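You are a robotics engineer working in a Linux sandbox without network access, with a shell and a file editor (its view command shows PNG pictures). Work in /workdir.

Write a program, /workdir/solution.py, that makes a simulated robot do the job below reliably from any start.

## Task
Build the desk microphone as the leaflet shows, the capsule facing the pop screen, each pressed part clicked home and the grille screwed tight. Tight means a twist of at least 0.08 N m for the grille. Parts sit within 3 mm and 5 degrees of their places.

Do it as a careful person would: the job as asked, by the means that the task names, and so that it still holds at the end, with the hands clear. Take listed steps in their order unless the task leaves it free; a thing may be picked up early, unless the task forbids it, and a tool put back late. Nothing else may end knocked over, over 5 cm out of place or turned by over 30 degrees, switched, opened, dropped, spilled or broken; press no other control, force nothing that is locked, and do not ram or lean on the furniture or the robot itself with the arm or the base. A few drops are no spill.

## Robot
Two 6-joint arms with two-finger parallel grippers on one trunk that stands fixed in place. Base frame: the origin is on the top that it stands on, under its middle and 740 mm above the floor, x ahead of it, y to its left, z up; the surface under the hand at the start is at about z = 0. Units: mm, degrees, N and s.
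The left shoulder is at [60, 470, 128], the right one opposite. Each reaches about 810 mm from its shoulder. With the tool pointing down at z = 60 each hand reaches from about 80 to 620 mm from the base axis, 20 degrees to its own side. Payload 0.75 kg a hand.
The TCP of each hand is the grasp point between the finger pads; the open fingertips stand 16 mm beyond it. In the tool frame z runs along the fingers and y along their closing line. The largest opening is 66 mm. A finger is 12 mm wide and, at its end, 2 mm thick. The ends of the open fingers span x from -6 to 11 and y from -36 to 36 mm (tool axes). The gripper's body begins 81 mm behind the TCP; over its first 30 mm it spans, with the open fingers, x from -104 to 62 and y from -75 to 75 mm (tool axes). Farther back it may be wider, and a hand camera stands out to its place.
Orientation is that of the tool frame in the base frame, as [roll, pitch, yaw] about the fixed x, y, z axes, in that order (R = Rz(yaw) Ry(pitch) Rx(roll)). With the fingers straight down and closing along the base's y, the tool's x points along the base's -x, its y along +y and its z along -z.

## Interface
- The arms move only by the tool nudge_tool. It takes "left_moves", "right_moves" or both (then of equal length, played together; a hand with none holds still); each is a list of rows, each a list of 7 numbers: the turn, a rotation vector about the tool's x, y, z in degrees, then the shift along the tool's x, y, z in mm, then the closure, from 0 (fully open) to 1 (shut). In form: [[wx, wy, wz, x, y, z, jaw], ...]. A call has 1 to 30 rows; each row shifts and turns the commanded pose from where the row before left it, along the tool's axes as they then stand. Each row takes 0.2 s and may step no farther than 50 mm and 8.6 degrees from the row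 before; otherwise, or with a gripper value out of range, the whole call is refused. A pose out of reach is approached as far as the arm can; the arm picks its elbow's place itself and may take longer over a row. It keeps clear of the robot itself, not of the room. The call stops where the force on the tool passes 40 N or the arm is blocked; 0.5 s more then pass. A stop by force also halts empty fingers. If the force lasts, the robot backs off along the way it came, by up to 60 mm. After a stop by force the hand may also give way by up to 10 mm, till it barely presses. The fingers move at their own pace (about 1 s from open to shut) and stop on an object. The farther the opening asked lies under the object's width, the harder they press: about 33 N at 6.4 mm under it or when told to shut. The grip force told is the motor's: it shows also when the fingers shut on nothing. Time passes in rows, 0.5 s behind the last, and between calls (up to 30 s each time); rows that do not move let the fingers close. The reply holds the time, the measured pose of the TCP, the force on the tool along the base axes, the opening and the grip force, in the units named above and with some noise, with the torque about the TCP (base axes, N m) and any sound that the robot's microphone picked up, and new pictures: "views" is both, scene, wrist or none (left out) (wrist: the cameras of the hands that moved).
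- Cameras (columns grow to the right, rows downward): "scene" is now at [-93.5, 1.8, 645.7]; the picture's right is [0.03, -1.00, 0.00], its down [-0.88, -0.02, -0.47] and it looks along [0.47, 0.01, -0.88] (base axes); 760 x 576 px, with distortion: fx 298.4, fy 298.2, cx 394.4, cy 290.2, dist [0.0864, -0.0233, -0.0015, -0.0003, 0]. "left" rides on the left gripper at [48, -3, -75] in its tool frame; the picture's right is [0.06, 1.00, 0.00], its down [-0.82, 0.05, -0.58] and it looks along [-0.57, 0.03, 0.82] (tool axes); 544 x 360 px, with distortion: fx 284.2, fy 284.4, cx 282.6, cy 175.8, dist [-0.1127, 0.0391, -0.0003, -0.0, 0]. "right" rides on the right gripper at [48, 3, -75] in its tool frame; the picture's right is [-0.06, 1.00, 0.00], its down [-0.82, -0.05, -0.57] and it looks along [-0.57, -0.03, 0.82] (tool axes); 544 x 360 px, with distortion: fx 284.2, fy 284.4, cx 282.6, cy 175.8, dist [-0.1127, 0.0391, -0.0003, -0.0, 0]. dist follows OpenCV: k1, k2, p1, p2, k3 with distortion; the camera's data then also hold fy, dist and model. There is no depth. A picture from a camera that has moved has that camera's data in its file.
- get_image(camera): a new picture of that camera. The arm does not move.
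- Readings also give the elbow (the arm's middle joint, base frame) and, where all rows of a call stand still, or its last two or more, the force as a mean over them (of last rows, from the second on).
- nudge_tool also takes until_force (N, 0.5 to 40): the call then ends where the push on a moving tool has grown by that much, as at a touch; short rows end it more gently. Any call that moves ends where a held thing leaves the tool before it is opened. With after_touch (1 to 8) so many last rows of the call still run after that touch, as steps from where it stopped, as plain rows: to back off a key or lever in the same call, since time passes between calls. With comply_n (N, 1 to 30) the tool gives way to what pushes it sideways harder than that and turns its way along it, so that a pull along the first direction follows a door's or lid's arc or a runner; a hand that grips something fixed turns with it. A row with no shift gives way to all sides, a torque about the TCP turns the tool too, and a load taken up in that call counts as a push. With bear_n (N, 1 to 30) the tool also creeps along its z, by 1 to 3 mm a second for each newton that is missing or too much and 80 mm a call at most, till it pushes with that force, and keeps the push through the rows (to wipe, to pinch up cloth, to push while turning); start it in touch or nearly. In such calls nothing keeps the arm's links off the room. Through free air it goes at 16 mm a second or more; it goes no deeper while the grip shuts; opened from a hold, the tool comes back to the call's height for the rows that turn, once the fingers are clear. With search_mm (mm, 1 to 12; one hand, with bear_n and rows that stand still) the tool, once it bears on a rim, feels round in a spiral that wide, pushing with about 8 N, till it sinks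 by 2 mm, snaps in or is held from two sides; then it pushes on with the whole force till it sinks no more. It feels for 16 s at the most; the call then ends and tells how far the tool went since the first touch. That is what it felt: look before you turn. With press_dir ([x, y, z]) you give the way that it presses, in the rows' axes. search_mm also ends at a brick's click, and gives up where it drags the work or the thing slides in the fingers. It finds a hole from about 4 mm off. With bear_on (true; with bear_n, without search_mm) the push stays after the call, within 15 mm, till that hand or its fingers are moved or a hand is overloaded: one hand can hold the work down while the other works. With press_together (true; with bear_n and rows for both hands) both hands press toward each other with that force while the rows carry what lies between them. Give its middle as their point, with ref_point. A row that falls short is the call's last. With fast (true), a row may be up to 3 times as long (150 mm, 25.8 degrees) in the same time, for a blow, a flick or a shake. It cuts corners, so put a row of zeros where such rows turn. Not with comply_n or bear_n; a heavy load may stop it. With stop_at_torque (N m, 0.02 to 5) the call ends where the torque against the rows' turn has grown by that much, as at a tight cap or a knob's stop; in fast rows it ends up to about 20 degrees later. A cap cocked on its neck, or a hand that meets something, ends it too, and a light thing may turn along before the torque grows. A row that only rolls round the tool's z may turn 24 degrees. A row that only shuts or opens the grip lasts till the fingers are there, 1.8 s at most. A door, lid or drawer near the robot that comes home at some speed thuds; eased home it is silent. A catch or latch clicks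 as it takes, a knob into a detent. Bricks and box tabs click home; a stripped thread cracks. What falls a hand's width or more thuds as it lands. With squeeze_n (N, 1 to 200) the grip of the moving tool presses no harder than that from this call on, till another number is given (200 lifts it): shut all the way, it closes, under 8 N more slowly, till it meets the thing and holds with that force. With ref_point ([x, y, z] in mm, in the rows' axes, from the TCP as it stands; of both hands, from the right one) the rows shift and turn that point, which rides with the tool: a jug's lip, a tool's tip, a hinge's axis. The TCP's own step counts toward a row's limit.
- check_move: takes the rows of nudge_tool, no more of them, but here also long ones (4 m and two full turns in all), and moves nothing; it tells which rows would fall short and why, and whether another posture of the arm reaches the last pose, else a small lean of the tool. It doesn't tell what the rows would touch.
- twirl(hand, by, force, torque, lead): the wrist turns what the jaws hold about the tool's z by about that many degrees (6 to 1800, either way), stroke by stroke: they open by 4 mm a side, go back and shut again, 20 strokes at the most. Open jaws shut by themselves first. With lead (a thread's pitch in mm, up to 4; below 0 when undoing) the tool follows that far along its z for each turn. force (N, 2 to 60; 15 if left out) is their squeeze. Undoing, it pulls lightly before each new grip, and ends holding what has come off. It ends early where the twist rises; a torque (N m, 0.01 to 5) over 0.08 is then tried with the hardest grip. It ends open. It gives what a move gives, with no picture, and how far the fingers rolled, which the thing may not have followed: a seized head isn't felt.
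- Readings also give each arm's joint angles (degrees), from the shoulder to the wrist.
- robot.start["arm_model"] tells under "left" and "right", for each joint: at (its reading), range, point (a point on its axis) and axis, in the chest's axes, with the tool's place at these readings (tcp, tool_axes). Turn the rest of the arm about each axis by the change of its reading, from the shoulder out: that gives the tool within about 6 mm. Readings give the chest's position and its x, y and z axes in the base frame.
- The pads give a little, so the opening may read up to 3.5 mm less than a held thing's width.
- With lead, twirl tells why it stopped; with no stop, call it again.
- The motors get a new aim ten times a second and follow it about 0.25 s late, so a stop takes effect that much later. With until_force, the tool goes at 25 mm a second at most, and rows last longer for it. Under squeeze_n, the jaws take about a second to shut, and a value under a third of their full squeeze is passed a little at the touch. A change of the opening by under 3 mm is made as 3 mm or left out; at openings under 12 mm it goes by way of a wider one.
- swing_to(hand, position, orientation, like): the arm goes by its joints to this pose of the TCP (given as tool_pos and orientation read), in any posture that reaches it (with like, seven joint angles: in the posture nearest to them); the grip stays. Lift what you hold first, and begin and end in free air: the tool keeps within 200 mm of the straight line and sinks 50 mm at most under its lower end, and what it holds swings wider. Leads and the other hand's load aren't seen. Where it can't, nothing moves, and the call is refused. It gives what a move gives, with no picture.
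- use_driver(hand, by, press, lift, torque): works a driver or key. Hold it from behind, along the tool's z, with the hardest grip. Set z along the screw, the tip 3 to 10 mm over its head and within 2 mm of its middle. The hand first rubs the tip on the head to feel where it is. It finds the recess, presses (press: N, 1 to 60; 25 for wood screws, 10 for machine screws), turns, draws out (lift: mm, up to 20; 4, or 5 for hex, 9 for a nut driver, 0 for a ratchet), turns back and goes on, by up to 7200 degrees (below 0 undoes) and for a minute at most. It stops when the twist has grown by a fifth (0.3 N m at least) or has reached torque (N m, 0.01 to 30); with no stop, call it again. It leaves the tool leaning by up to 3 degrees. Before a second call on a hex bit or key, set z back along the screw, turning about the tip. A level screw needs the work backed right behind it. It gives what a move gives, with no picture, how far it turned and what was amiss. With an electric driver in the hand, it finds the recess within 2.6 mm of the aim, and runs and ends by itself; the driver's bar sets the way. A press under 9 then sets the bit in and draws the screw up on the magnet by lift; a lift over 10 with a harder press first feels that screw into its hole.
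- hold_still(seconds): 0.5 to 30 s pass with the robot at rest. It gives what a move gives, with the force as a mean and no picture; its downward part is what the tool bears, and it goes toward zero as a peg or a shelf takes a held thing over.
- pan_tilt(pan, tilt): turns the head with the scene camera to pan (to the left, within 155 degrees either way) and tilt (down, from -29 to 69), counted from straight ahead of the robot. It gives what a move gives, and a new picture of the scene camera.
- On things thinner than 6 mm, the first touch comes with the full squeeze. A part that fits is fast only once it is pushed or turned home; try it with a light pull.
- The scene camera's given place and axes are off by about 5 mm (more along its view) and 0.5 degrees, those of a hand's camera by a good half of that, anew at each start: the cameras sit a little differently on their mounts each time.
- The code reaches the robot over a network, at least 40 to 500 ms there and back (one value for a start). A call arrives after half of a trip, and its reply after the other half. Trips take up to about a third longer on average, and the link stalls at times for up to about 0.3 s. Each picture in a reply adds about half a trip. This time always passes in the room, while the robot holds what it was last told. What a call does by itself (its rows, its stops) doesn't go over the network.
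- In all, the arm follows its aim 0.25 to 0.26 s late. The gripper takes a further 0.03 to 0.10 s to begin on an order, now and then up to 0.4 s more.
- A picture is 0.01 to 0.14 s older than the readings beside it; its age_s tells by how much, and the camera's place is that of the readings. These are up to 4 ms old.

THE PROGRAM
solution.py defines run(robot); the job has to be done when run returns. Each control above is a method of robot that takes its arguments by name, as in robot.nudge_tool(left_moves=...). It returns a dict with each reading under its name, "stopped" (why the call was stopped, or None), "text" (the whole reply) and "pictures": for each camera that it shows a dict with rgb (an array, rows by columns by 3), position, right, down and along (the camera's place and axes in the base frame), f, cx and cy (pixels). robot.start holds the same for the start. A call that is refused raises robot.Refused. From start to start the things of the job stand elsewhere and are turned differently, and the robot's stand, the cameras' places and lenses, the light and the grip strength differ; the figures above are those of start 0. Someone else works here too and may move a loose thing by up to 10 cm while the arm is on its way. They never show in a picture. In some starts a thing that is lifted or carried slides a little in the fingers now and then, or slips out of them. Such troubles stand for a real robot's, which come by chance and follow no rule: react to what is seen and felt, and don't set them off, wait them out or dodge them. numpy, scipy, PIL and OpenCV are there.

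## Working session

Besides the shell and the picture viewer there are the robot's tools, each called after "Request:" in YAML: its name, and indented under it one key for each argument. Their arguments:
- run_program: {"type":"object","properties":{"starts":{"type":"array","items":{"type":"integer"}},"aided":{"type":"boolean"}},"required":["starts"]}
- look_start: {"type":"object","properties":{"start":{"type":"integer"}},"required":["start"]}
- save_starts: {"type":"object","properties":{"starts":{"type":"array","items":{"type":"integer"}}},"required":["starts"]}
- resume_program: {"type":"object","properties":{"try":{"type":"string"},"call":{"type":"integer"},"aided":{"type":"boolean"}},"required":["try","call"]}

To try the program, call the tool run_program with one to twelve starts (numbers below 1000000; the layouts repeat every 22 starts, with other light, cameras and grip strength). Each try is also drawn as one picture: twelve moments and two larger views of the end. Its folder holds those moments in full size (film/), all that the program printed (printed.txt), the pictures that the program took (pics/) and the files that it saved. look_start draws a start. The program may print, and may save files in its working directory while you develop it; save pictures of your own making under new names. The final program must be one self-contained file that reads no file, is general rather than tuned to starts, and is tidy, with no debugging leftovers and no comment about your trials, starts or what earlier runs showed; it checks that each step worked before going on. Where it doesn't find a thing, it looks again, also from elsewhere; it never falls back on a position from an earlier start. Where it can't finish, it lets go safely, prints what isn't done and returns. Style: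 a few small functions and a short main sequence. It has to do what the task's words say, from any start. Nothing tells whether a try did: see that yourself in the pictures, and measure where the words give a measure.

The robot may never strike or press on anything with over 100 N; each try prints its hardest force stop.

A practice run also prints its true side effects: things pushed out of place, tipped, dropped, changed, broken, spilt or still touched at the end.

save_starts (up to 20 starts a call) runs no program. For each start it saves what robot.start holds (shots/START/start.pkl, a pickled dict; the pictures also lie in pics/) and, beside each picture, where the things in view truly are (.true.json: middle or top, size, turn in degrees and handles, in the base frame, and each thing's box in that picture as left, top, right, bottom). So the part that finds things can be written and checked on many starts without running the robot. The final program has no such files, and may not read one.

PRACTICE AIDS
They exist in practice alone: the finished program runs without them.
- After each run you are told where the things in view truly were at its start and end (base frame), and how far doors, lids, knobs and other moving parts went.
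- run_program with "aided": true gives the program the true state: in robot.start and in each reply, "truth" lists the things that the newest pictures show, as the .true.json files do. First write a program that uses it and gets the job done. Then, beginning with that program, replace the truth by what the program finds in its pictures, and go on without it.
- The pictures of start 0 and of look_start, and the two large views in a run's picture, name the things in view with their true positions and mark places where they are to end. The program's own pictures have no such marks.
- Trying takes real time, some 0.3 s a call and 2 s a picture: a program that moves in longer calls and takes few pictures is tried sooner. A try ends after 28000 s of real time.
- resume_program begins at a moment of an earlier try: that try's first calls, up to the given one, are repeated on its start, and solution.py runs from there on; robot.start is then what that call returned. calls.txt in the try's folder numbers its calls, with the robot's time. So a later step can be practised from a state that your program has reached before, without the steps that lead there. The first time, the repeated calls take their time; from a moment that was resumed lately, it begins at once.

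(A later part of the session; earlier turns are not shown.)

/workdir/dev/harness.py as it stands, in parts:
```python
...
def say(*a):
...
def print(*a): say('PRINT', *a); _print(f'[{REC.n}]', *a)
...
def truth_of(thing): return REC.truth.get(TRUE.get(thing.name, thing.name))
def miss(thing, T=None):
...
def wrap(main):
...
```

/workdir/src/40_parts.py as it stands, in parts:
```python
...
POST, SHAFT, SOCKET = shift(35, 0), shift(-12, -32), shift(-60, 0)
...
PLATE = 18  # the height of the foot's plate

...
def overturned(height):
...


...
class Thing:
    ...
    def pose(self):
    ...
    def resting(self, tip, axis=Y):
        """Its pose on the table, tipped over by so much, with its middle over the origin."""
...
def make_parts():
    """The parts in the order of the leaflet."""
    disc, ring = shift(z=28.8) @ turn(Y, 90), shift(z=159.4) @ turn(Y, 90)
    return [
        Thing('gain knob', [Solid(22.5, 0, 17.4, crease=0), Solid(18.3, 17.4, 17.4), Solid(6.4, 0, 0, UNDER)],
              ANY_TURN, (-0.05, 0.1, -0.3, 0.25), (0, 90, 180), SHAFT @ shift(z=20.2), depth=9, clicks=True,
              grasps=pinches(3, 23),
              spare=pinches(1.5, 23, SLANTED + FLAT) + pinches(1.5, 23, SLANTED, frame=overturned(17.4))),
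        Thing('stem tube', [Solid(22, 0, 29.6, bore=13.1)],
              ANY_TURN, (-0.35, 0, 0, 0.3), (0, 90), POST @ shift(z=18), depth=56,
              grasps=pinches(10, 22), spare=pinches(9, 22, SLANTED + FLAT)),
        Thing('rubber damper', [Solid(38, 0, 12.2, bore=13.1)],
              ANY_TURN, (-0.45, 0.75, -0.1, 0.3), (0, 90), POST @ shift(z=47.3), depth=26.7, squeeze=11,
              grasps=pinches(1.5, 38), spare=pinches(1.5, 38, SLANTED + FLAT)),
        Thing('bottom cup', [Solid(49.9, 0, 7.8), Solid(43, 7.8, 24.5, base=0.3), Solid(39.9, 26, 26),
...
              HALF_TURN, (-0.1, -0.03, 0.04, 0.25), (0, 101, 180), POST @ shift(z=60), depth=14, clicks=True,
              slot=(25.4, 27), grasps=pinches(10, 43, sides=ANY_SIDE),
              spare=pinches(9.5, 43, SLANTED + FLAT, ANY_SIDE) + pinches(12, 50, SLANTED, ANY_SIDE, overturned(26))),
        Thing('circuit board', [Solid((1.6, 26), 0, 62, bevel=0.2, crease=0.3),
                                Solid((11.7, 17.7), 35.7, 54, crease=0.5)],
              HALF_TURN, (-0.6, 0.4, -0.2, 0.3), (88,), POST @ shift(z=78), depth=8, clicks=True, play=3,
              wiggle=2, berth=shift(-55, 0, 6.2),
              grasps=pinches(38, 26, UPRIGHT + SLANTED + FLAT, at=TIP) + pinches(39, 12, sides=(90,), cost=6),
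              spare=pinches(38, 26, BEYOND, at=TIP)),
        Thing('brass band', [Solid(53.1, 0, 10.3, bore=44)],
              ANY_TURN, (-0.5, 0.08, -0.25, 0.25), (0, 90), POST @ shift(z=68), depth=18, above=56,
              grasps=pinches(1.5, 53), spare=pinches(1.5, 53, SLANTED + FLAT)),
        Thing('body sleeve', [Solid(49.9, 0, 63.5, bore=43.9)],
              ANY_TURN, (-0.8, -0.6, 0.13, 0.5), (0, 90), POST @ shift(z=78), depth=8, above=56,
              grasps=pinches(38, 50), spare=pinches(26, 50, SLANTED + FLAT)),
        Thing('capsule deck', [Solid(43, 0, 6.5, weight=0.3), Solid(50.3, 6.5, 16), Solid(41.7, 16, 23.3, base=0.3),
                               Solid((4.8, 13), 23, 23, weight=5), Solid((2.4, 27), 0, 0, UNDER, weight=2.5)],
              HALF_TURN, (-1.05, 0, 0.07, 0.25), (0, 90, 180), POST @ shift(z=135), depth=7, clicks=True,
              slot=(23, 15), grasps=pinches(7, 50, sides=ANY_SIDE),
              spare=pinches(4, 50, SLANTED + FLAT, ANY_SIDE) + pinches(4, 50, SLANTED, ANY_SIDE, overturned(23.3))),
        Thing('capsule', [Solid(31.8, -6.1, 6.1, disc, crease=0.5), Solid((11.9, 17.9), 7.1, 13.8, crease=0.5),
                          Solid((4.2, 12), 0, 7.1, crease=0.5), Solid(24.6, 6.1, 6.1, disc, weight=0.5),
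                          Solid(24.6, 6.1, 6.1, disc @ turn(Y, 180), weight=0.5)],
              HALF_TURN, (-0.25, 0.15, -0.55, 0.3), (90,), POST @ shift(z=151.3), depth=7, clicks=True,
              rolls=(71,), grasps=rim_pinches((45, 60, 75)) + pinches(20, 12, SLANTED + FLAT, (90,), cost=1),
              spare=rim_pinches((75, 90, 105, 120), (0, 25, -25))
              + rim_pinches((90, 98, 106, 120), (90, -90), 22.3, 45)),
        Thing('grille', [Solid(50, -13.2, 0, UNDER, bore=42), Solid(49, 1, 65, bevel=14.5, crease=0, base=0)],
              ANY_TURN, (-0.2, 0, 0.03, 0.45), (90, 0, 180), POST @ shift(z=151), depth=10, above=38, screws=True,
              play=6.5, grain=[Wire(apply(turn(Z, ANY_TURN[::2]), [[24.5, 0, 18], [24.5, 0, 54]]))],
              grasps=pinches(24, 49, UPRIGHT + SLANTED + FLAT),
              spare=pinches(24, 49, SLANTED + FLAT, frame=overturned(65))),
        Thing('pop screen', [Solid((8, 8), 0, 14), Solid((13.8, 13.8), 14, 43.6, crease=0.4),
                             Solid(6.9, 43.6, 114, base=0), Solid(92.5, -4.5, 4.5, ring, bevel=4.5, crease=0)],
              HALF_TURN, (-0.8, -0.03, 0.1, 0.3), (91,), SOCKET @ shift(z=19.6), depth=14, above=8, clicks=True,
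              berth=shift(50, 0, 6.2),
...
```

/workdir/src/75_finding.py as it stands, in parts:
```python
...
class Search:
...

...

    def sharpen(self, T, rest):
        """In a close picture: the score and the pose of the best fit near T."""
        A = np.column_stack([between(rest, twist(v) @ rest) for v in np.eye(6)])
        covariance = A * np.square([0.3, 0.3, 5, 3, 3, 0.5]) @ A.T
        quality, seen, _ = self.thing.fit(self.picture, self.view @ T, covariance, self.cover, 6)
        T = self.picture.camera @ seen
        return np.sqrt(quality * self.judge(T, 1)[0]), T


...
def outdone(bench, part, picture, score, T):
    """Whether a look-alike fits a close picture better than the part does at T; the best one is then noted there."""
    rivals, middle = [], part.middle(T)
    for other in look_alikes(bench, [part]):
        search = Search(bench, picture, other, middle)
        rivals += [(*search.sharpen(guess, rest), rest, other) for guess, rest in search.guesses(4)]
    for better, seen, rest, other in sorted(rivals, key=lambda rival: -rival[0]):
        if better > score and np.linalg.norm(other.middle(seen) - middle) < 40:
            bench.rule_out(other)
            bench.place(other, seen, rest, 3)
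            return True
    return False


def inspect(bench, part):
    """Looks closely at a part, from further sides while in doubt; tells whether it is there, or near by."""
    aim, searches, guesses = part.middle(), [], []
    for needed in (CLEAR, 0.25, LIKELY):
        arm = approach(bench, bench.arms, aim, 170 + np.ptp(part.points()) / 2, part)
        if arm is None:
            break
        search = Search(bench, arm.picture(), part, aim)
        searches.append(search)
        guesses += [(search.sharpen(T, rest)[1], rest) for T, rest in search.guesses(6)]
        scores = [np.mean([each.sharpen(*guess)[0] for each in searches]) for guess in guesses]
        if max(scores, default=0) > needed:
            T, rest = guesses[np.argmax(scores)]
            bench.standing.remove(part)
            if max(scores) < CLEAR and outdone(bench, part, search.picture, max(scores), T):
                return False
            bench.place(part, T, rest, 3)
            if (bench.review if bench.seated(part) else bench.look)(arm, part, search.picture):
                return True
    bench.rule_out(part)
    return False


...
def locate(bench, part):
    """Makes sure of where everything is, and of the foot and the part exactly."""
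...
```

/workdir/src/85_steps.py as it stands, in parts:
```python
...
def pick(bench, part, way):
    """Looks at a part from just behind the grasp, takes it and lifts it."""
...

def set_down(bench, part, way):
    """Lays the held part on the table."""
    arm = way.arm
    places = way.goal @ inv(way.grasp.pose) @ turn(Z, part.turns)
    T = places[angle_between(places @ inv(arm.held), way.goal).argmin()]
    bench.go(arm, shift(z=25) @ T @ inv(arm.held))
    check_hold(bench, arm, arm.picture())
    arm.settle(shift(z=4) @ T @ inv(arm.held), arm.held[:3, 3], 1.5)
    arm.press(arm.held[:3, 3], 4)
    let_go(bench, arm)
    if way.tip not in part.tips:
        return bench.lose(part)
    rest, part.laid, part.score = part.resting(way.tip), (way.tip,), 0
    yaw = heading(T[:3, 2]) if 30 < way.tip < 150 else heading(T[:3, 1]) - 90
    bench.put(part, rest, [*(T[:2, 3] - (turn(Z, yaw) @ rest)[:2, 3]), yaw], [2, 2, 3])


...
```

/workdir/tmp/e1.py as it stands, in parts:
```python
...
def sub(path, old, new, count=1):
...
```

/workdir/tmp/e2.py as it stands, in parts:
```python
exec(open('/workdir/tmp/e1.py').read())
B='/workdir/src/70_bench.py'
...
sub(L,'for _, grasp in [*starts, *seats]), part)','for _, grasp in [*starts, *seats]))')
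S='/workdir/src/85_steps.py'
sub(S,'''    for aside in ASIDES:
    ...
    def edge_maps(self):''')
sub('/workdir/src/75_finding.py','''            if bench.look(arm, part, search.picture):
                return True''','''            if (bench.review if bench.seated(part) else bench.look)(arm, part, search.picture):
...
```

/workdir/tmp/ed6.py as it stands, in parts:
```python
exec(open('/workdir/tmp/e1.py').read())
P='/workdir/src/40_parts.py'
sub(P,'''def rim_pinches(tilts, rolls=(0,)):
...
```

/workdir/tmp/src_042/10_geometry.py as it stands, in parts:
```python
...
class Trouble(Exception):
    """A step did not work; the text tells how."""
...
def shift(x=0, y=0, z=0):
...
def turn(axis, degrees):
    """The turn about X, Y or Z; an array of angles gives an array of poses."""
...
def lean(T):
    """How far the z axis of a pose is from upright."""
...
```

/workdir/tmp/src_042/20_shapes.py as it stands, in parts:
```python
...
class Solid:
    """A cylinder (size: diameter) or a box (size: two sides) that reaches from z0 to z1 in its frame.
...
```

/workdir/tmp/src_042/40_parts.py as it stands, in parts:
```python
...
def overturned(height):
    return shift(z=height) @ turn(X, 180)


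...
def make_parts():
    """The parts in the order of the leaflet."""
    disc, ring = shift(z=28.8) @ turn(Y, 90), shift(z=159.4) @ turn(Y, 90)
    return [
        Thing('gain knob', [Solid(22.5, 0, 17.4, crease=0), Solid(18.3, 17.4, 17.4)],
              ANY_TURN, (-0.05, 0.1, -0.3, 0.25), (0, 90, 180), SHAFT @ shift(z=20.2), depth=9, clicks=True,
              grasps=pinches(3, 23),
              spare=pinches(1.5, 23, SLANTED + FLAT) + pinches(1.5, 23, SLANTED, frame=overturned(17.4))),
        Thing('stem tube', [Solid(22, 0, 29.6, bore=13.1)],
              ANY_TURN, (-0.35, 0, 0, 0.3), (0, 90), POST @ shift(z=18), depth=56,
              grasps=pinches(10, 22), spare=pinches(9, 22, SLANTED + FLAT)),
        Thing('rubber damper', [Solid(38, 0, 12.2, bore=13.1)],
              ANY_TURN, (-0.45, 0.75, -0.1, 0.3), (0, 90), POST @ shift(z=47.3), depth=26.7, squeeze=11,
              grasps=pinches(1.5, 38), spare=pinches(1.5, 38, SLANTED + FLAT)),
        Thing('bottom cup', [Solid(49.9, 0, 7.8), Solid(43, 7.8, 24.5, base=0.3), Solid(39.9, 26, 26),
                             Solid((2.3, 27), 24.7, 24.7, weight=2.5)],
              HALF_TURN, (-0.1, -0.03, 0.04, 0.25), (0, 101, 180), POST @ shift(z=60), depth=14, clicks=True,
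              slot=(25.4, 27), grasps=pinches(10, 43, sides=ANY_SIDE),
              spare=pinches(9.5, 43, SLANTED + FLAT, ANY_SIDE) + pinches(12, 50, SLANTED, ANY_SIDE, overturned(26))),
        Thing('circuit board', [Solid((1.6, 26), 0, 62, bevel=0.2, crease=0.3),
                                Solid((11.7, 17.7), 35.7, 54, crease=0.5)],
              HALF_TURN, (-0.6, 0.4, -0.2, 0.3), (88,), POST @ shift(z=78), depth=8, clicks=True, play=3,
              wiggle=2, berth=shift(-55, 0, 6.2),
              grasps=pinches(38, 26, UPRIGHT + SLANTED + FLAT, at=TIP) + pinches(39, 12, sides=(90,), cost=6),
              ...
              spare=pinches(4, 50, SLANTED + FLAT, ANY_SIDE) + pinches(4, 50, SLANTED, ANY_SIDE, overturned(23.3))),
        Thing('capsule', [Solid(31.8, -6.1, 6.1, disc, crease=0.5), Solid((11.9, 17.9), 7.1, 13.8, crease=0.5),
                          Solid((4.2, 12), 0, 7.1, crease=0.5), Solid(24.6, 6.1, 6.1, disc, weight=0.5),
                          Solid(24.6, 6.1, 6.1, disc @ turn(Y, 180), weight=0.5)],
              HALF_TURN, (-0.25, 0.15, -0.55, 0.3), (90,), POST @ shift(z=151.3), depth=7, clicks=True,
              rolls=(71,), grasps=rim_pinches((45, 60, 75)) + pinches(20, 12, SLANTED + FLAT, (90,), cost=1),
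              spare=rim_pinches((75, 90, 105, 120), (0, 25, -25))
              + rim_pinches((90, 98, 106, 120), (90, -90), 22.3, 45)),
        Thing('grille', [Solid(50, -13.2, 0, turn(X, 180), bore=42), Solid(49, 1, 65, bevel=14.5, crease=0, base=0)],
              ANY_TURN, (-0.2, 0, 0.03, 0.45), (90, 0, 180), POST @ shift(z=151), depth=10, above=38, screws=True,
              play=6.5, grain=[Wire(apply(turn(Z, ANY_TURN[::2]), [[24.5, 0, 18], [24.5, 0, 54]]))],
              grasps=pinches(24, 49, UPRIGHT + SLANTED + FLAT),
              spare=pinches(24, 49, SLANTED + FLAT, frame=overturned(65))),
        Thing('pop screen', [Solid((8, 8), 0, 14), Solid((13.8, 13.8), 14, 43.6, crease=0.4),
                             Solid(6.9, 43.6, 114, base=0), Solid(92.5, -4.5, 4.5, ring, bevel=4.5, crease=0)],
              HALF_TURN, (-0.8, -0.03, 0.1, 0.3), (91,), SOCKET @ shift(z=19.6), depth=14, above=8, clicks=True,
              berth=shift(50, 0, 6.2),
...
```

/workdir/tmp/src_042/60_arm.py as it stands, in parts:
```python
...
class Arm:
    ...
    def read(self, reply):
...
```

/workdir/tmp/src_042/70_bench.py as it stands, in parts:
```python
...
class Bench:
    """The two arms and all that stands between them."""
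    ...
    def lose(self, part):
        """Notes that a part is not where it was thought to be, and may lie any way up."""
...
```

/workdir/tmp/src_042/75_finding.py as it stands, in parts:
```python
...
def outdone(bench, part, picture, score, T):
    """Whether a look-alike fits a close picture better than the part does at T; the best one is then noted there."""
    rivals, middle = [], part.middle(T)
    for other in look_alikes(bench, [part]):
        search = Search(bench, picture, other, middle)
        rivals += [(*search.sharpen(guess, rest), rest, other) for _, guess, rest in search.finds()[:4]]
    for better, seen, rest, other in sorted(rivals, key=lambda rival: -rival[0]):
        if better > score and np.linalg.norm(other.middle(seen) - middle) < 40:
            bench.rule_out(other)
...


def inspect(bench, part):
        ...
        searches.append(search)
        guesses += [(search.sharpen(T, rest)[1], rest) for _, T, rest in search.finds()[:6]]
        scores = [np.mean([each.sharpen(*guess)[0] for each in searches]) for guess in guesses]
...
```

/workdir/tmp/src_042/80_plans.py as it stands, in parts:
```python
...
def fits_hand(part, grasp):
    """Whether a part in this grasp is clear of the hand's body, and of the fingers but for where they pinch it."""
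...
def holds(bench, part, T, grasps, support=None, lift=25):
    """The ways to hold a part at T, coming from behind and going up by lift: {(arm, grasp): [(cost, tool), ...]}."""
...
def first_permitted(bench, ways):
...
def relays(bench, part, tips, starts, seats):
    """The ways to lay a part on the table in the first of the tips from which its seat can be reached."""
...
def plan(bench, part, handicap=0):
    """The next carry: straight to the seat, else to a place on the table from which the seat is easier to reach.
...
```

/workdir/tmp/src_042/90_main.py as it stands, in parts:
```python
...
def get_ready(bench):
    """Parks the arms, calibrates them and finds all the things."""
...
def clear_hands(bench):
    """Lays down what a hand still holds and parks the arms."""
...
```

View /workdir/tmp/a.png

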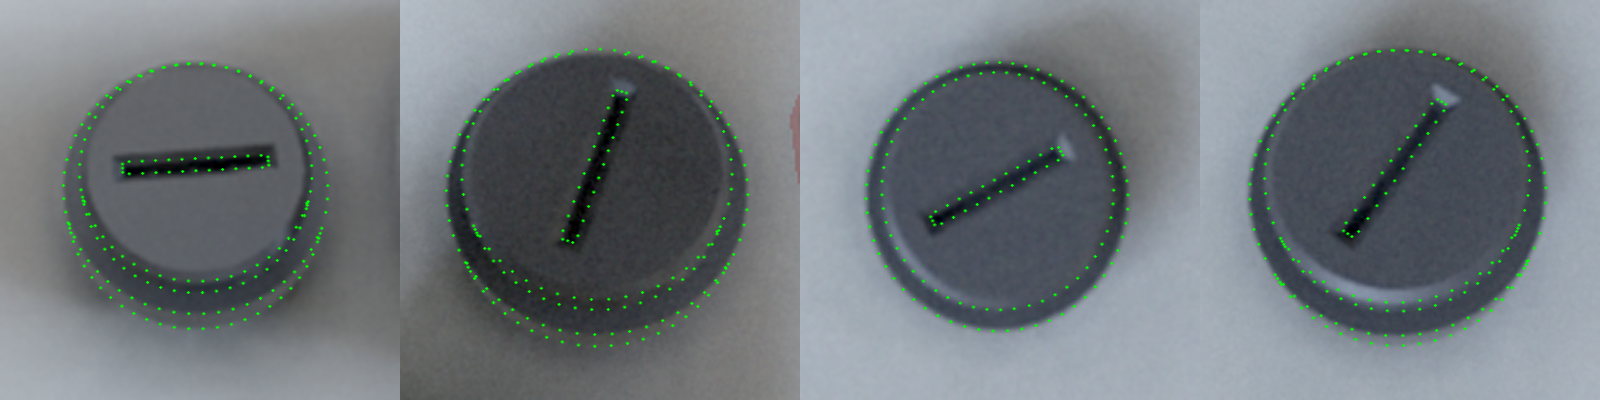

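```bash
cd /workdir; cat > tmp/ed.py <<'E'
exec(open('/workdir/tmp/e1.py').read())
f='src/75_finding.py'
sub(f,'''    def sharpen(self, T, rest):''','''    def guesses(self, count):
        """The poses and rests of the best few finds, and of the best one for each way of resting."""
        finds = [(T, rest) for _, T, rest in self.finds()]
        return [*{round(lean(T)): (T, rest) for T, rest in finds[::-1]}.values(), *finds[1:count]]

    def sharpen(self, T, rest):''')
sub(f,"for _, T, rest in search.finds()[:6]]","for T, rest in search.guesses(6)]")
sub(f,"for _, guess, rest in search.finds()[:4]]","for guess, rest in search.guesses(4)]")
sub('src/85_steps.py','''        set_down(bench, part, way)
    raise Trouble(f'the {part.name} does not go''','''        set_down(bench, part, way)
        part.astray = True
    raise Trouble(f'the {part.name} does not go''')
sub('src/40_parts.py',"Solid(18.3, 17.4, 17.4)],","Solid(18.3, 17.4, 17.4), Solid(6.4, 0, 0, UNDER)],")
sub('src/40_parts.py',"Solid((2.3, 27), 24.7, 24.7, weight=2.5)],","Solid((2.3, 27), 24.7, 24.7, weight=2.5), Solid((8.6, 8.6), 0, 0, UNDER, weight=4)],")
sub('src/40_parts.py',"Solid((2.4, 27), 0, 0, turn(X, 180), weight=2.5)","Solid((2.4, 27), 0, 0, UNDER, weight=2.5)")
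sub('src/40_parts.py',"Solid(50, -13.2, 0, turn(X, 180), bore=42)","Solid(50, -13.2, 0, UNDER, bore=42)")
sub('src/40_parts.py',"PLATE = 18 ","UNDER = turn(X, 180)  # the frame of what faces down\nPLATE = 18 ")
sub('src/40_parts.py',"return shift(z=height) @ turn(X, 180)","return shift(z=height) @ UNDER")
E
python3 tmp/ed.py; awk 'length>120{print FILENAME": "FNR}' src/*.py
cat > dev/t7.py <<'E'
def tilt(part): return truth_of(part)['tilt']
def main(robot):
    b = Bench(robot); get_ready(b)
    for k in (7, 3, 0):
        part = b.parts[k]
        try:
            for tip in part.tips[1:]:
                locate(b, part)
                grasps = [g for g in part.grasps + part.spare if fits_hand(part, g)]
                way = first_permitted(b, relays(b, part, [tip], holds(b, part, part.pose(), grasps, b.rack), {}))
                if way is None: raise Trouble('no way')
                pick(b, part, way); set_down(b, part, way)
        except Trouble as t: print('setup', t)
        b.lose(part); part.laid = (); say('==== overturned', part.name)
        for _ in range(7):
            try:
                locate(b, part); print(part.name, 'seen', round(lean(part.pose())), 'true', tilt(part), 'miss', miss(part))
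                way = plan(b, part)
                if way.tip is None: break
                if not way.arm.load: pick(b, part, way)
                set_down(b, part, way)
            except Trouble as t: print(t)
    clear_hands(b)
run = wrap(main)
E
dev/build.sh dev/t7.py
```

```text
2032 solution.py
```

Request:
run_program:
  starts: [132,135]
  aided: true

```text
start 132: the program ran to its end; ended at 708 s after 262 calls; force stops 2, the hardest at 46 N; side effects: desk rack is still touched; desk screen is still touched; picture: runs/043_start132/film.png
truly, at the start (base frame, mm): microphone foot middle [213.0, 25.0, 37.0], turned 124.0 degrees; stem tube middle [50.0, 201.0, 15.0], turned 50.0 degrees; rubber damper middle [171.0, 181.0, 6.0], turned -154.0 degrees; brass band middle [111.0, 306.0, 5.0], turned 46.0 degrees; body sleeve middle [353.0, 255.0, 32.0], turned 2.0 degrees; gain knob middle [26.0, -187.0, 9.0], turned 173.0 degrees; bottom cup middle [251.0, 260.0, 13.0], turned 110.0 degrees; circuit board middle [310.0, -151.0, 37.0], turned -97.0 degrees; capsule deck middle [174.0, -265.0, 12.0], turned 108.0 degrees; capsule middle [77.0, -132.0, 6.0], turned -169.0 degrees; grille middle [380.0, -359.0, 25.0], turned 118.0 degrees; pop screen middle [297.0, -255.0, 109.0], turned -97.0 degrees; parts rack middle [304.0, -206.0, 10.0], turned -97.0 degrees; microphone leaflet middle [483.0, -55.0, 133.0], turned -83.0 degrees
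truly, at the end (base frame, mm): microphone foot middle [213.0, 25.0, 37.0], turned 124.0 degrees; stem tube middle [50.0, 201.0, 15.0], turned 50.0 degrees; rubber damper middle [171.0, 181.0, 6.0], turned -154.0 degrees; brass band middle [111.0, 306.0, 5.0], turned 46.0 degrees; body sleeve middle [353.0, 255.0, 32.0], turned 2.0 degrees; gain knob middle [26.0, -187.0, 9.0], turned 173.0 degrees; bottom cup middle [189.0, -182.0, 23.0], turned -1.0 degrees; circuit board middle [343.0, -131.0, 37.0], turned -102.0 degrees; capsule deck middle [283.0, 161.0, 12.0], turned 0.0 degrees; capsule middle [77.0, -132.0, 6.0], turned -169.0 degrees; grille middle [380.0, -359.0, 25.0], turned 118.0 degrees; pop screen middle [332.0, -223.0, 110.0], turned -102.0 degrees; parts rack middle [331.0, -184.0, 10.0], turned -102.0 degrees; microphone leaflet middle [483.0, -55.0, 133.0], turned -83.0 degrees
[86] setup the right arm was stopped
[93] capsule deck seen 90 true 90 miss 7
[135] capsule deck seen 0 true 0 miss 4
[215] bottom cup seen 180 true 180 miss 3
[256] bottom cup seen 101 true 102 miss 7
[262] the right arm was stopped: stopped in row 17 (right hand): the force on the tool passed its limit at 46 N (the readings are from after the stop); the commanded pose is now the measured one
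[262] the right arm finds no clear way
[262] the right arm finds no clear way
[262] the right arm finds no clear way
[262] the right arm finds no clear way
[262] the right arm finds no clear way
[262] setup the right arm finds no clear way
[262] the right arm finds no clear way
[262] the right arm finds no clear way
[262] the right arm finds no clear way
[262] the right arm finds no clear way
[262] the right arm finds no clear way
[262] the right arm finds no clear way
[262] the right arm finds no clear way
n.py", line 1839, in clear_hands
    bench.park(arm)
    ~~~~~~~~~~^^^^^
  File "solution.py", line 1083, in park
    arm.follow(self.route(arm, PARKED))
               ~~~~~~~~~~^^^^^^^^^^^^^
  File "solution.py", line 1078, in route
    return self.route(arm, goal, margin / 2 if climbs else margin, 20)
           ~~~~~~~~~~^^^^^^^^^^^^^^^^^^^^^^^^^^^^^^^^^^^^^^^^^^^^^^^^^
  File "solution.py", line 1078, in route
    return self.route(arm, goal, margin / 2 if climbs else margin, 20)
           ~~~~~~~~~~^^^^^^^^^^^^^^^^^^^^^^^^^^^^^^^^^^^^^^^^^^^^^^^^^
  File "solution.py", line 1078, in route
    return self.route(arm, goal, margin / 2 if climbs else margin, 20)
           ~~~~~~~~~~^^^^^^^^^^^^^^^^^^^^^^^^^^^^^^^^^^^^^^^^^^^^^^^^^
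  File "solution.py", line 1079, in route
    raise Trouble(f'the {arm.side} arm finds no clear way')
<run_path>.Trouble: the right arm finds no clear way

calls 262 time 708.1 cpu 415

start 135: the program ran to its end; ended at 1396 s after 569 calls; force stops 0; side effects: none; picture: runs/043_start135/film.png
truly, at the start (base frame, mm): microphone foot middle [175.0, -56.0, 37.0], turned -96.0 degrees; stem tube middle [50.0, 319.0, 15.0], turned -58.0 degrees; rubber damper middle [30.0, 163.0, 6.0], turned 54.0 degrees; brass band middle [134.0, 247.0, 5.0], turned 54.0 degrees; body sleeve middle [294.0, 97.0, 32.0], turned 169.0 degrees; gain knob middle [-6.0, -308.0, 9.0], turned -125.0 degrees; bottom cup middle [139.0, 106.0, 13.0], turned -172.0 degrees; circuit board middle [242.0, -234.0, 37.0], turned -107.0 degrees; capsule deck middle [305.0, -82.0, 12.0], turned 154.0 degrees; capsule middle [3.0, -119.0, 6.0], turned 173.0 degrees; grille middle [62.0, -245.0, 25.0], turned 12.0 degrees; pop screen middle [212.0, -335.0, 109.0], turned -107.0 degrees; microphone leaflet middle [480.0, 25.0, 133.0], turned -88.0 degrees; parts rack middle [226.0, -287.0, 10.0], turned -107.0 degrees
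truly, at the end (base frame, mm): microphone foot middle [175.0, -56.0, 37.0], turned -96.0 degrees; stem tube middle [50.0, 319.0, 15.0], turned -58.0 degrees; rubber damper middle [30.0, 163.0, 6.0], turned 54.0 degrees; brass band middle [134.0, 247.0, 5.0], turned 54.0 degrees; body sleeve middle [294.0, 97.0, 32.0], turned 169.0 degrees; gain knob middle [178.0, 143.0, 12.0], turned -30.0 degrees; bottom cup middle [356.0, -281.0, 13.0], turned -98.0 degrees; circuit board middle [242.0, -234.0, 37.0], turned -107.0 degrees; capsule deck middle [235.0, 300.0, 12.0], turned -180.0 degrees; capsule middle [3.0, -119.0, 6.0], turned 173.0 degrees; grille middle [62.0, -245.0, 25.0], turned 12.0 degrees; pop screen middle [212.0, -335.0, 109.0], turned -107.0 degrees; parts rack middle [226.0, -287.0, 10.0], turned -107.0 degrees
[114] capsule deck seen 180 true 180 miss 4
[149] capsule deck seen 90 true 90 miss 4
[182] capsule deck seen 0 true 0 miss 4
[267] bottom cup seen 180 true 180 miss 4
[308] bottom cup seen 101 true 102 miss 4
[313] the right arm does not reach far enough
[325] bottom cup seen 101 true 102 miss 4
[361] bottom cup seen 0 true 0 miss 4
[445] gain knob seen 180 true 180 miss 5
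[452] the gain knob is not where it was
[467] the gain knob is not where it seemed to be
[482] gain knob seen 90 true 180 miss 350!!
[482] no hand can take the gain knob further
[498] the gain knob is not where it seemed to be
[513] the gain knob is not where it seemed to be
[528] the gain knob is not where it seemed to be
[535] gain knob seen 180 true 180 miss 3
calls 569 time 1396.4 cpu 634
```

```bash
cd /workdir; grep -v -E "slot|fit[0-9]+ check" runs/043_start132/dev.txt | awk -F'[][ ]' '($2>=74 && $2<=93) || ($2>=244 && $2<=262)' | cut -c1-210 | head -64
```

```text
[75 213]     search capsule deck 0.38 at [  76. -271.   25.] lean 90 miss 7
[79 229]     search capsule deck 0.61 at [  88. -290.   25.] lean 90 miss 7
[79 229]     placed capsule deck [  87. -290.   25.] lean 90 miss 7
[79 229]   fit19 look capsule deck q=0.47 d [0.05 0.   0.01 0.09 0.07 0.01] prior [4.  0.3 0.2 1.  3.4 3.2] 0.5s
[81 229]  PICK capsule deck
[84 257]   fit20 look capsule deck q=0.41 d [-0.03  0.01 -0.02  0.08 -0.99 -0.15] prior [0.8 0.3 0.5 0.5 3.3 3.3] 0.6s
[84 257]   fit21 look capsule deck q=0.41 d [-0.11  0.07 -0.08  0.11 -0.99 -0.06] prior [1.5 0.6 1.  2.  5.6 4.1] 0.6s
[86 263]    STOPPED stopped in row 8 (right hand): the force on the tool passed its limit at 46 N (the readings are from after the stop); the commanded pose is now the measured one
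[86 263]       settle off [ 3.23 -2.64  1.73] rot [-0.2 -0.2 -0.2] F [ 0.1 -2.1  5.5] op 65.3 stopped in row 8 (right hand): the force on the tool passed its limit at 46 N (the readings are from after the stop)
[86 263] PRINT setup the right arm was stopped
[86 263] ==== overturned capsule deck
[86 263]  LOCATE capsule deck
[89 271]    head 0 69
[89 271]     search capsule deck 0.54 at [  85. -283.   -0.] lean 0 miss 5
[89 271]   survey foot:0.58/5 leaflet:0.46/27 rack:0.52/5 screen:0.63/4 sleeve:0.80/3 deck:0.54/5 band:0.71/6 board:0.29/15 damper:0.80/6 capsule:0.59/7 knob:0.80/8 grille:0.47/10 cup:0.35/9 tube:0.47/8
[89 271]  INSPECT capsule deck
[93 285]     search capsule deck 0.59 at [  88. -290.   25.] lean 90 miss 7
[93 285]     placed capsule deck [  88. -290.   25.] lean 90 miss 7
[93 285]   fit22 look capsule deck q=0.46 d [-0.01 -0.04  0.01  0.08 -0.   -0.02] prior [4.  0.3 0.2 0.7 3.3 3.1] 0.5s
[93 285] PRINT capsule deck seen 90 true 90 miss 7
[245 652]     grip 66 -> 64.3 0.2
[245 652]  LOCATE bottom cup
[248 661]    head 0 69
[248 661]   survey foot:0.57/6 leaflet:0.46/27 rack:0.53/5 screen:0.63/4 sleeve:0.80/3 deck:0.54/5 band:0.71/6 board:0.30/15 damper:0.80/6 capsule:0.59/7 knob:0.80/8 grille:0.47/10 cup:0.29/9 tube:0.47/8
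[248 661]  INSPECT bottom cup
[252 669]     search bottom cup 0.25 at [ 182. -169.   26.] lean 101 miss 7
[256 681]     search bottom cup 0.31 at [ 185. -170.   26.] lean 101 miss 4
[256 681]     placed bottom cup [ 182. -170.   26.] lean 101 miss 7
[256 681]   fit60 look bottom cup q=0.29 d [-0.12  0.01 -0.02  0.02 -0.03 -0.15] prior [4.  0.3 0.8 0.8 3.3 3.2] 0.3s
[256 681]   fit61 look bottom cup q=0.29 d [-0.2   0.13 -0.   -0.5   0.29 -0.33] prior [4.1 0.9 0.9 3.4 5.2 6.1] 0.3s
[256 681] PRINT bottom cup seen 101 true 102 miss 7
[258 681]   plan 17.0 right w43 tip 0 tilt 56 45 [  43.    2.  160.  118.   42. -155.] [108.   5. 144. -53.  57. -29.] to [ 132. -240.   23.]
[258 681]  PICK bottom cup
[261 703]   fit62 look bottom cup q=0.40 d [-0.04  0.08 -0.   -0.17  0.81 -0.08] prior [1.2 0.3 0.5 0.9 3.3 3.2] 0.4s
[261 703]   fit63 look bottom cup q=0.40 d [ 0.01  0.11 -0.04 -0.2   0.82 -0.06] prior [1.7 0.7 0.9 3.4 5.8 4.6] 0.5s
[262 708]    STOPPED stopped in row 17 (right hand): the force on the tool passed its limit at 46 N (the readings are from after the stop); the commanded pose is now the measured one
[262 708]       stopped in row 17 (right hand): the force on the tool passed its limit at 46 N (the readings are from after the stop); the commanded pose is now the measured one
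[262 708] PRINT the right arm was stopped: stopped in row 17 (right hand): the force on the tool passed its limit at 46 N (the readings are from after the stop); the commanded pose is now the measured one
[262 708]  LOCATE bottom cup
[262 708] PRINT the right arm finds no clear way
[262 708]  LOCATE bottom cup
[262 708] PRINT the right arm finds no clear way
[262 708]  LOCATE bottom cup
[262 708] PRINT the right arm finds no clear way
[262 708]  LOCATE bottom cup
[262 708] PRINT the right arm finds no clear way
[262 708]  LOCATE bottom cup
[262 708] PRINT the right arm finds no clear way
[262 708]  LOCATE gain knob
[262 708] PRINT setup the right arm finds no clear way
[262 708] ==== overturned gain knob
[262 708]  LOCATE gain knob
[262 708] PRINT the right arm finds no clear way
[262 708]  LOCATE gain knob
[262 708] PRINT the right arm finds no clear way
[262 708]  LOCATE gain knob
[262 708] PRINT the right arm finds no clear way
[262 708]  LOCATE gain knob
[262 708] PRINT the right arm finds no clear way
[262 708]  LOCATE gain knob
[262 708] PRINT the right arm finds no clear way
[262 708]  LOCATE gain knob
[262 708] PRINT the right arm finds no clear way
[262 708]  LOCATE gain knob
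```

View /workdir/runs/043_start132/film.png

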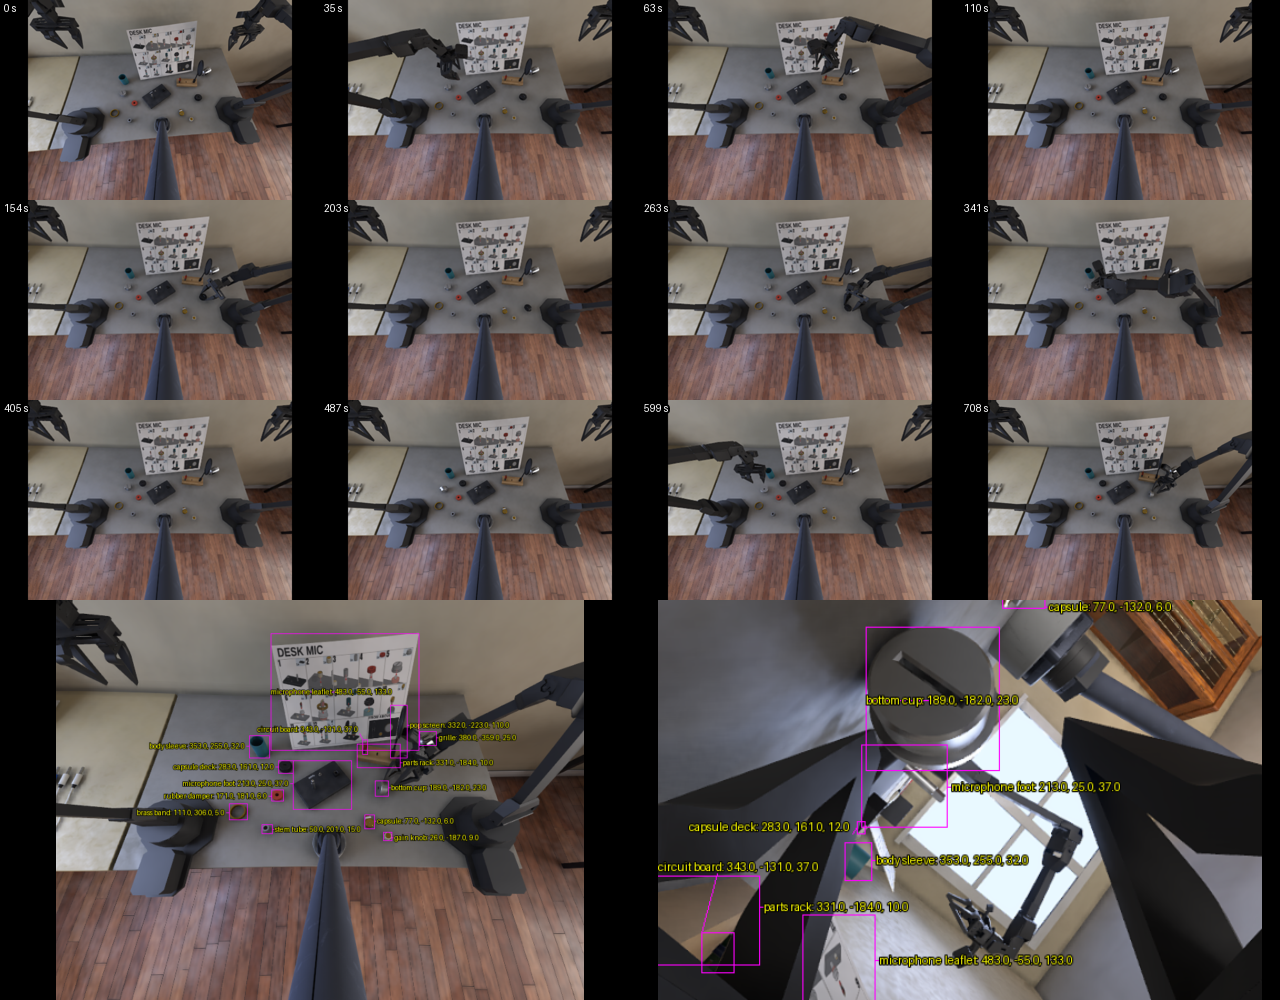

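```bash
cd /workdir; grep -v -E "slot|fit[0-9]+ check" runs/043_start135/dev.txt | awk -F'[][ ]' '($2>=436 && $2<=540)' | cut -c1-170 | awk '!s[substr($0,index($0,"]"))]++' | head -50
```

```text
[437 961]    head 0 69
[437 961]     search gain knob 0.53 at [321. -11.  11.] lean 90 miss 7
[437 961]   survey foot:0.60/4 leaflet:0.44/16 rack:0.50/6 screen:0.68/6 sleeve:0.62/7 deck:0.42/4 band:0.60/2 board:0.22/3 damper:0.67/3 capsule:0.39/6 knob:0.53/7 grill
[437 961]  INSPECT gain knob
[441 969]     search gain knob 0.27 at [322.  -3.  11.] lean 90 miss 12
[445 979]     search gain knob 0.45 at [321. -20.  17.] lean 180 miss 5
[445 979]     placed gain knob [321. -20.  17.] lean 180 miss 5
[445 979]   fit105 look gain knob q=0.68 d [-0.    0.01 -0.   -0.01  0.    0.01] prior [0.3 0.3 0.5 3.3 3.2 1.1] 0.2s
[445 979] PRINT gain knob seen 180 true 180 miss 5
[449 1009]   plan 27.4 left w23 tip 90 tilt 45 45 [ 77.  42.  79. -52.  62. 104.] [  3.  23. 114.  42.  73.  38.] to [365. 329.  15.]
[449 1009]  PICK gain knob
[452 1016]   fit106 look gain knob q=0.11 d [ 0.02 -0.01  0.02 -1.18 -0.04 -0.29] prior [0.4 0.2 0.4 3.4 3.4 1. ] 0.4s
[452 1016]   fit107 look gain knob q=0.21 d [  1.11  -0.18   0.76   3.02 -11.68  -5.94] prior [0.9 0.5 1.3 5.8 5.6 5.5] 0.4s
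[452 1016] PRINT the gain knob is not where it was
[452 1016]  LOCATE gain knob
[455 1024]     doubt gain knob 0.00 miss 73!!
[455 1024]     search gain knob 0.36 at [ 33. 145.  11.] lean 90 miss 285!!
[455 1024]   survey foot:0.59/4 leaflet:0.43/16 rack:0.50/6 screen:0.68/6 sleeve:0.58/7 deck:0.42/4 band:0.60/2 board:0.23/3 damper:0.67/3 capsule:0.39/6 knob:0.36/285!! 
[459 1036]     search gain knob 0.16 at [ 56. 137.  11.] lean 90 miss 273!!
[463 1047]     search gain knob 0.11 at [-69.  98.  11.] lean 90 miss 377!!
[467 1060]     search gain knob 0.16 at [ 53. 288.  11.] lean 90 miss 343!!
[467 1060] PRINT the gain knob is not where it seemed to be
[470 1078]     search gain knob 0.35 at [ 46. 302.  11.] lean 90 miss 355!!
[470 1078]   survey foot:0.59/4 leaflet:0.44/16 rack:0.49/6 screen:0.68/6 sleeve:0.59/7 deck:0.42/4 band:0.60/2 board:0.23/3 damper:0.67/3 capsule:0.39/6 knob:0.35/355!! 
[474 1091]     search gain knob 0.09
[478 1102]     search gain knob 0.14 at [ 28. 338.  11.] lean 90 miss 392!!
[482 1116]     search gain knob 0.21 at [ 69. 306.  11.] lean 90 miss 350!!
[482 1116]     placed gain knob [ 69. 305.  11.] lean 90 miss 351!!
[482 1116]   fit108 look gain knob q=0.31 d [ 0.89 -0.    0.   -0.01  0.25 -0.06] prior [4.  0.2 0.2 0.7 3.2 3.1] 0.2s
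[482 1116]   fit109 look gain knob q=0.31 d [ 0.84 -0.01  0.05 -0.19  0.44 -0.03] prior [4.2 0.7 0.8 3.3 5.3 4.8] 0.2s
[482 1116] PRINT gain knob seen 90 true 180 miss 350!!
[482 1116] PRINT no hand can take the gain knob further
[486 1154]   survey foot:0.59/4 leaflet:0.44/16 rack:0.50/6 screen:0.68/6 sleeve:0.58/7 deck:0.42/4 band:0.60/2 board:0.22/3 damper:0.67/3 capsule:0.39/6 knob:0.34/350!! 
[490 1159]     search gain knob 0.11 at [ 64. 295.  -0.] lean 0 miss 343!!
[494 1170]     search gain knob 0.22 at [ 64. 298.  -0.] lean 0 miss 345!!
[498 1184]     search gain knob 0.12 at [-67. 330.  11.] lean 90 miss 472!!
[501 1204]     search gain knob 0.33 at [141. 224.  11.] lean 90 miss 232!!
[501 1204]   survey foot:0.59/4 leaflet:0.44/16 rack:0.50/6 screen:0.68/6 sleeve:0.59/7 deck:0.42/4 band:0.61/2 board:0.22/3 damper:0.67/3 capsule:0.39/6 knob:0.33/232!! 
[505 1214]     search gain knob 0.14 at [188.  66.  -0.] lean 0 miss 120!!
[509 1222]     search gain knob 0.16 at [239. 263.  -0.] lean 0 miss 222!!
[513 1234]     search gain knob 0.08
[516 1250]     search gain knob 0.29 at [243. 253.  11.] lean 90 miss 220!!
[516 1250]   survey foot:0.59/4 leaflet:0.44/16 rack:0.50/6 screen:0.68/6 sleeve:0.58/7 deck:0.42/4 band:0.60/2 board:0.22/3 damper:0.67/3 capsule:0.39/6 knob:0.29/220!! 
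[524 1273]     search gain knob 0.14 at [ 93. 296.  -0.] lean 0 miss 325!!
[528 1286]     search gain knob 0.12 at [381. 195.   0.] lean 0 miss 161!!
[531 1308]     search gain knob 0.26 at [309.  51.   0.] lean 0 miss 2
[531 1308]   survey foot:0.60/4 leaflet:0.44/16 rack:0.50/6 screen:0.68/6 sleeve:0.59/7 deck:0.41/4 band:0.60/2 board:0.22/3 damper:0.67/3 capsule:0.39/6 knob:0.26/2 gril
[535 1320]     search gain knob 0.39 at [311.  53.  17.] lean 180 miss 4
[535 1320]     placed gain knob [310.  53.  17.] lean 180 miss 3
[535 1320]   fit110 look gain knob q=0.56 d [ 0. -0. -0.  0.  0.  0.] prior [0.3 0.2 0.4 3.3 3.2 0.9] 0.2s
```

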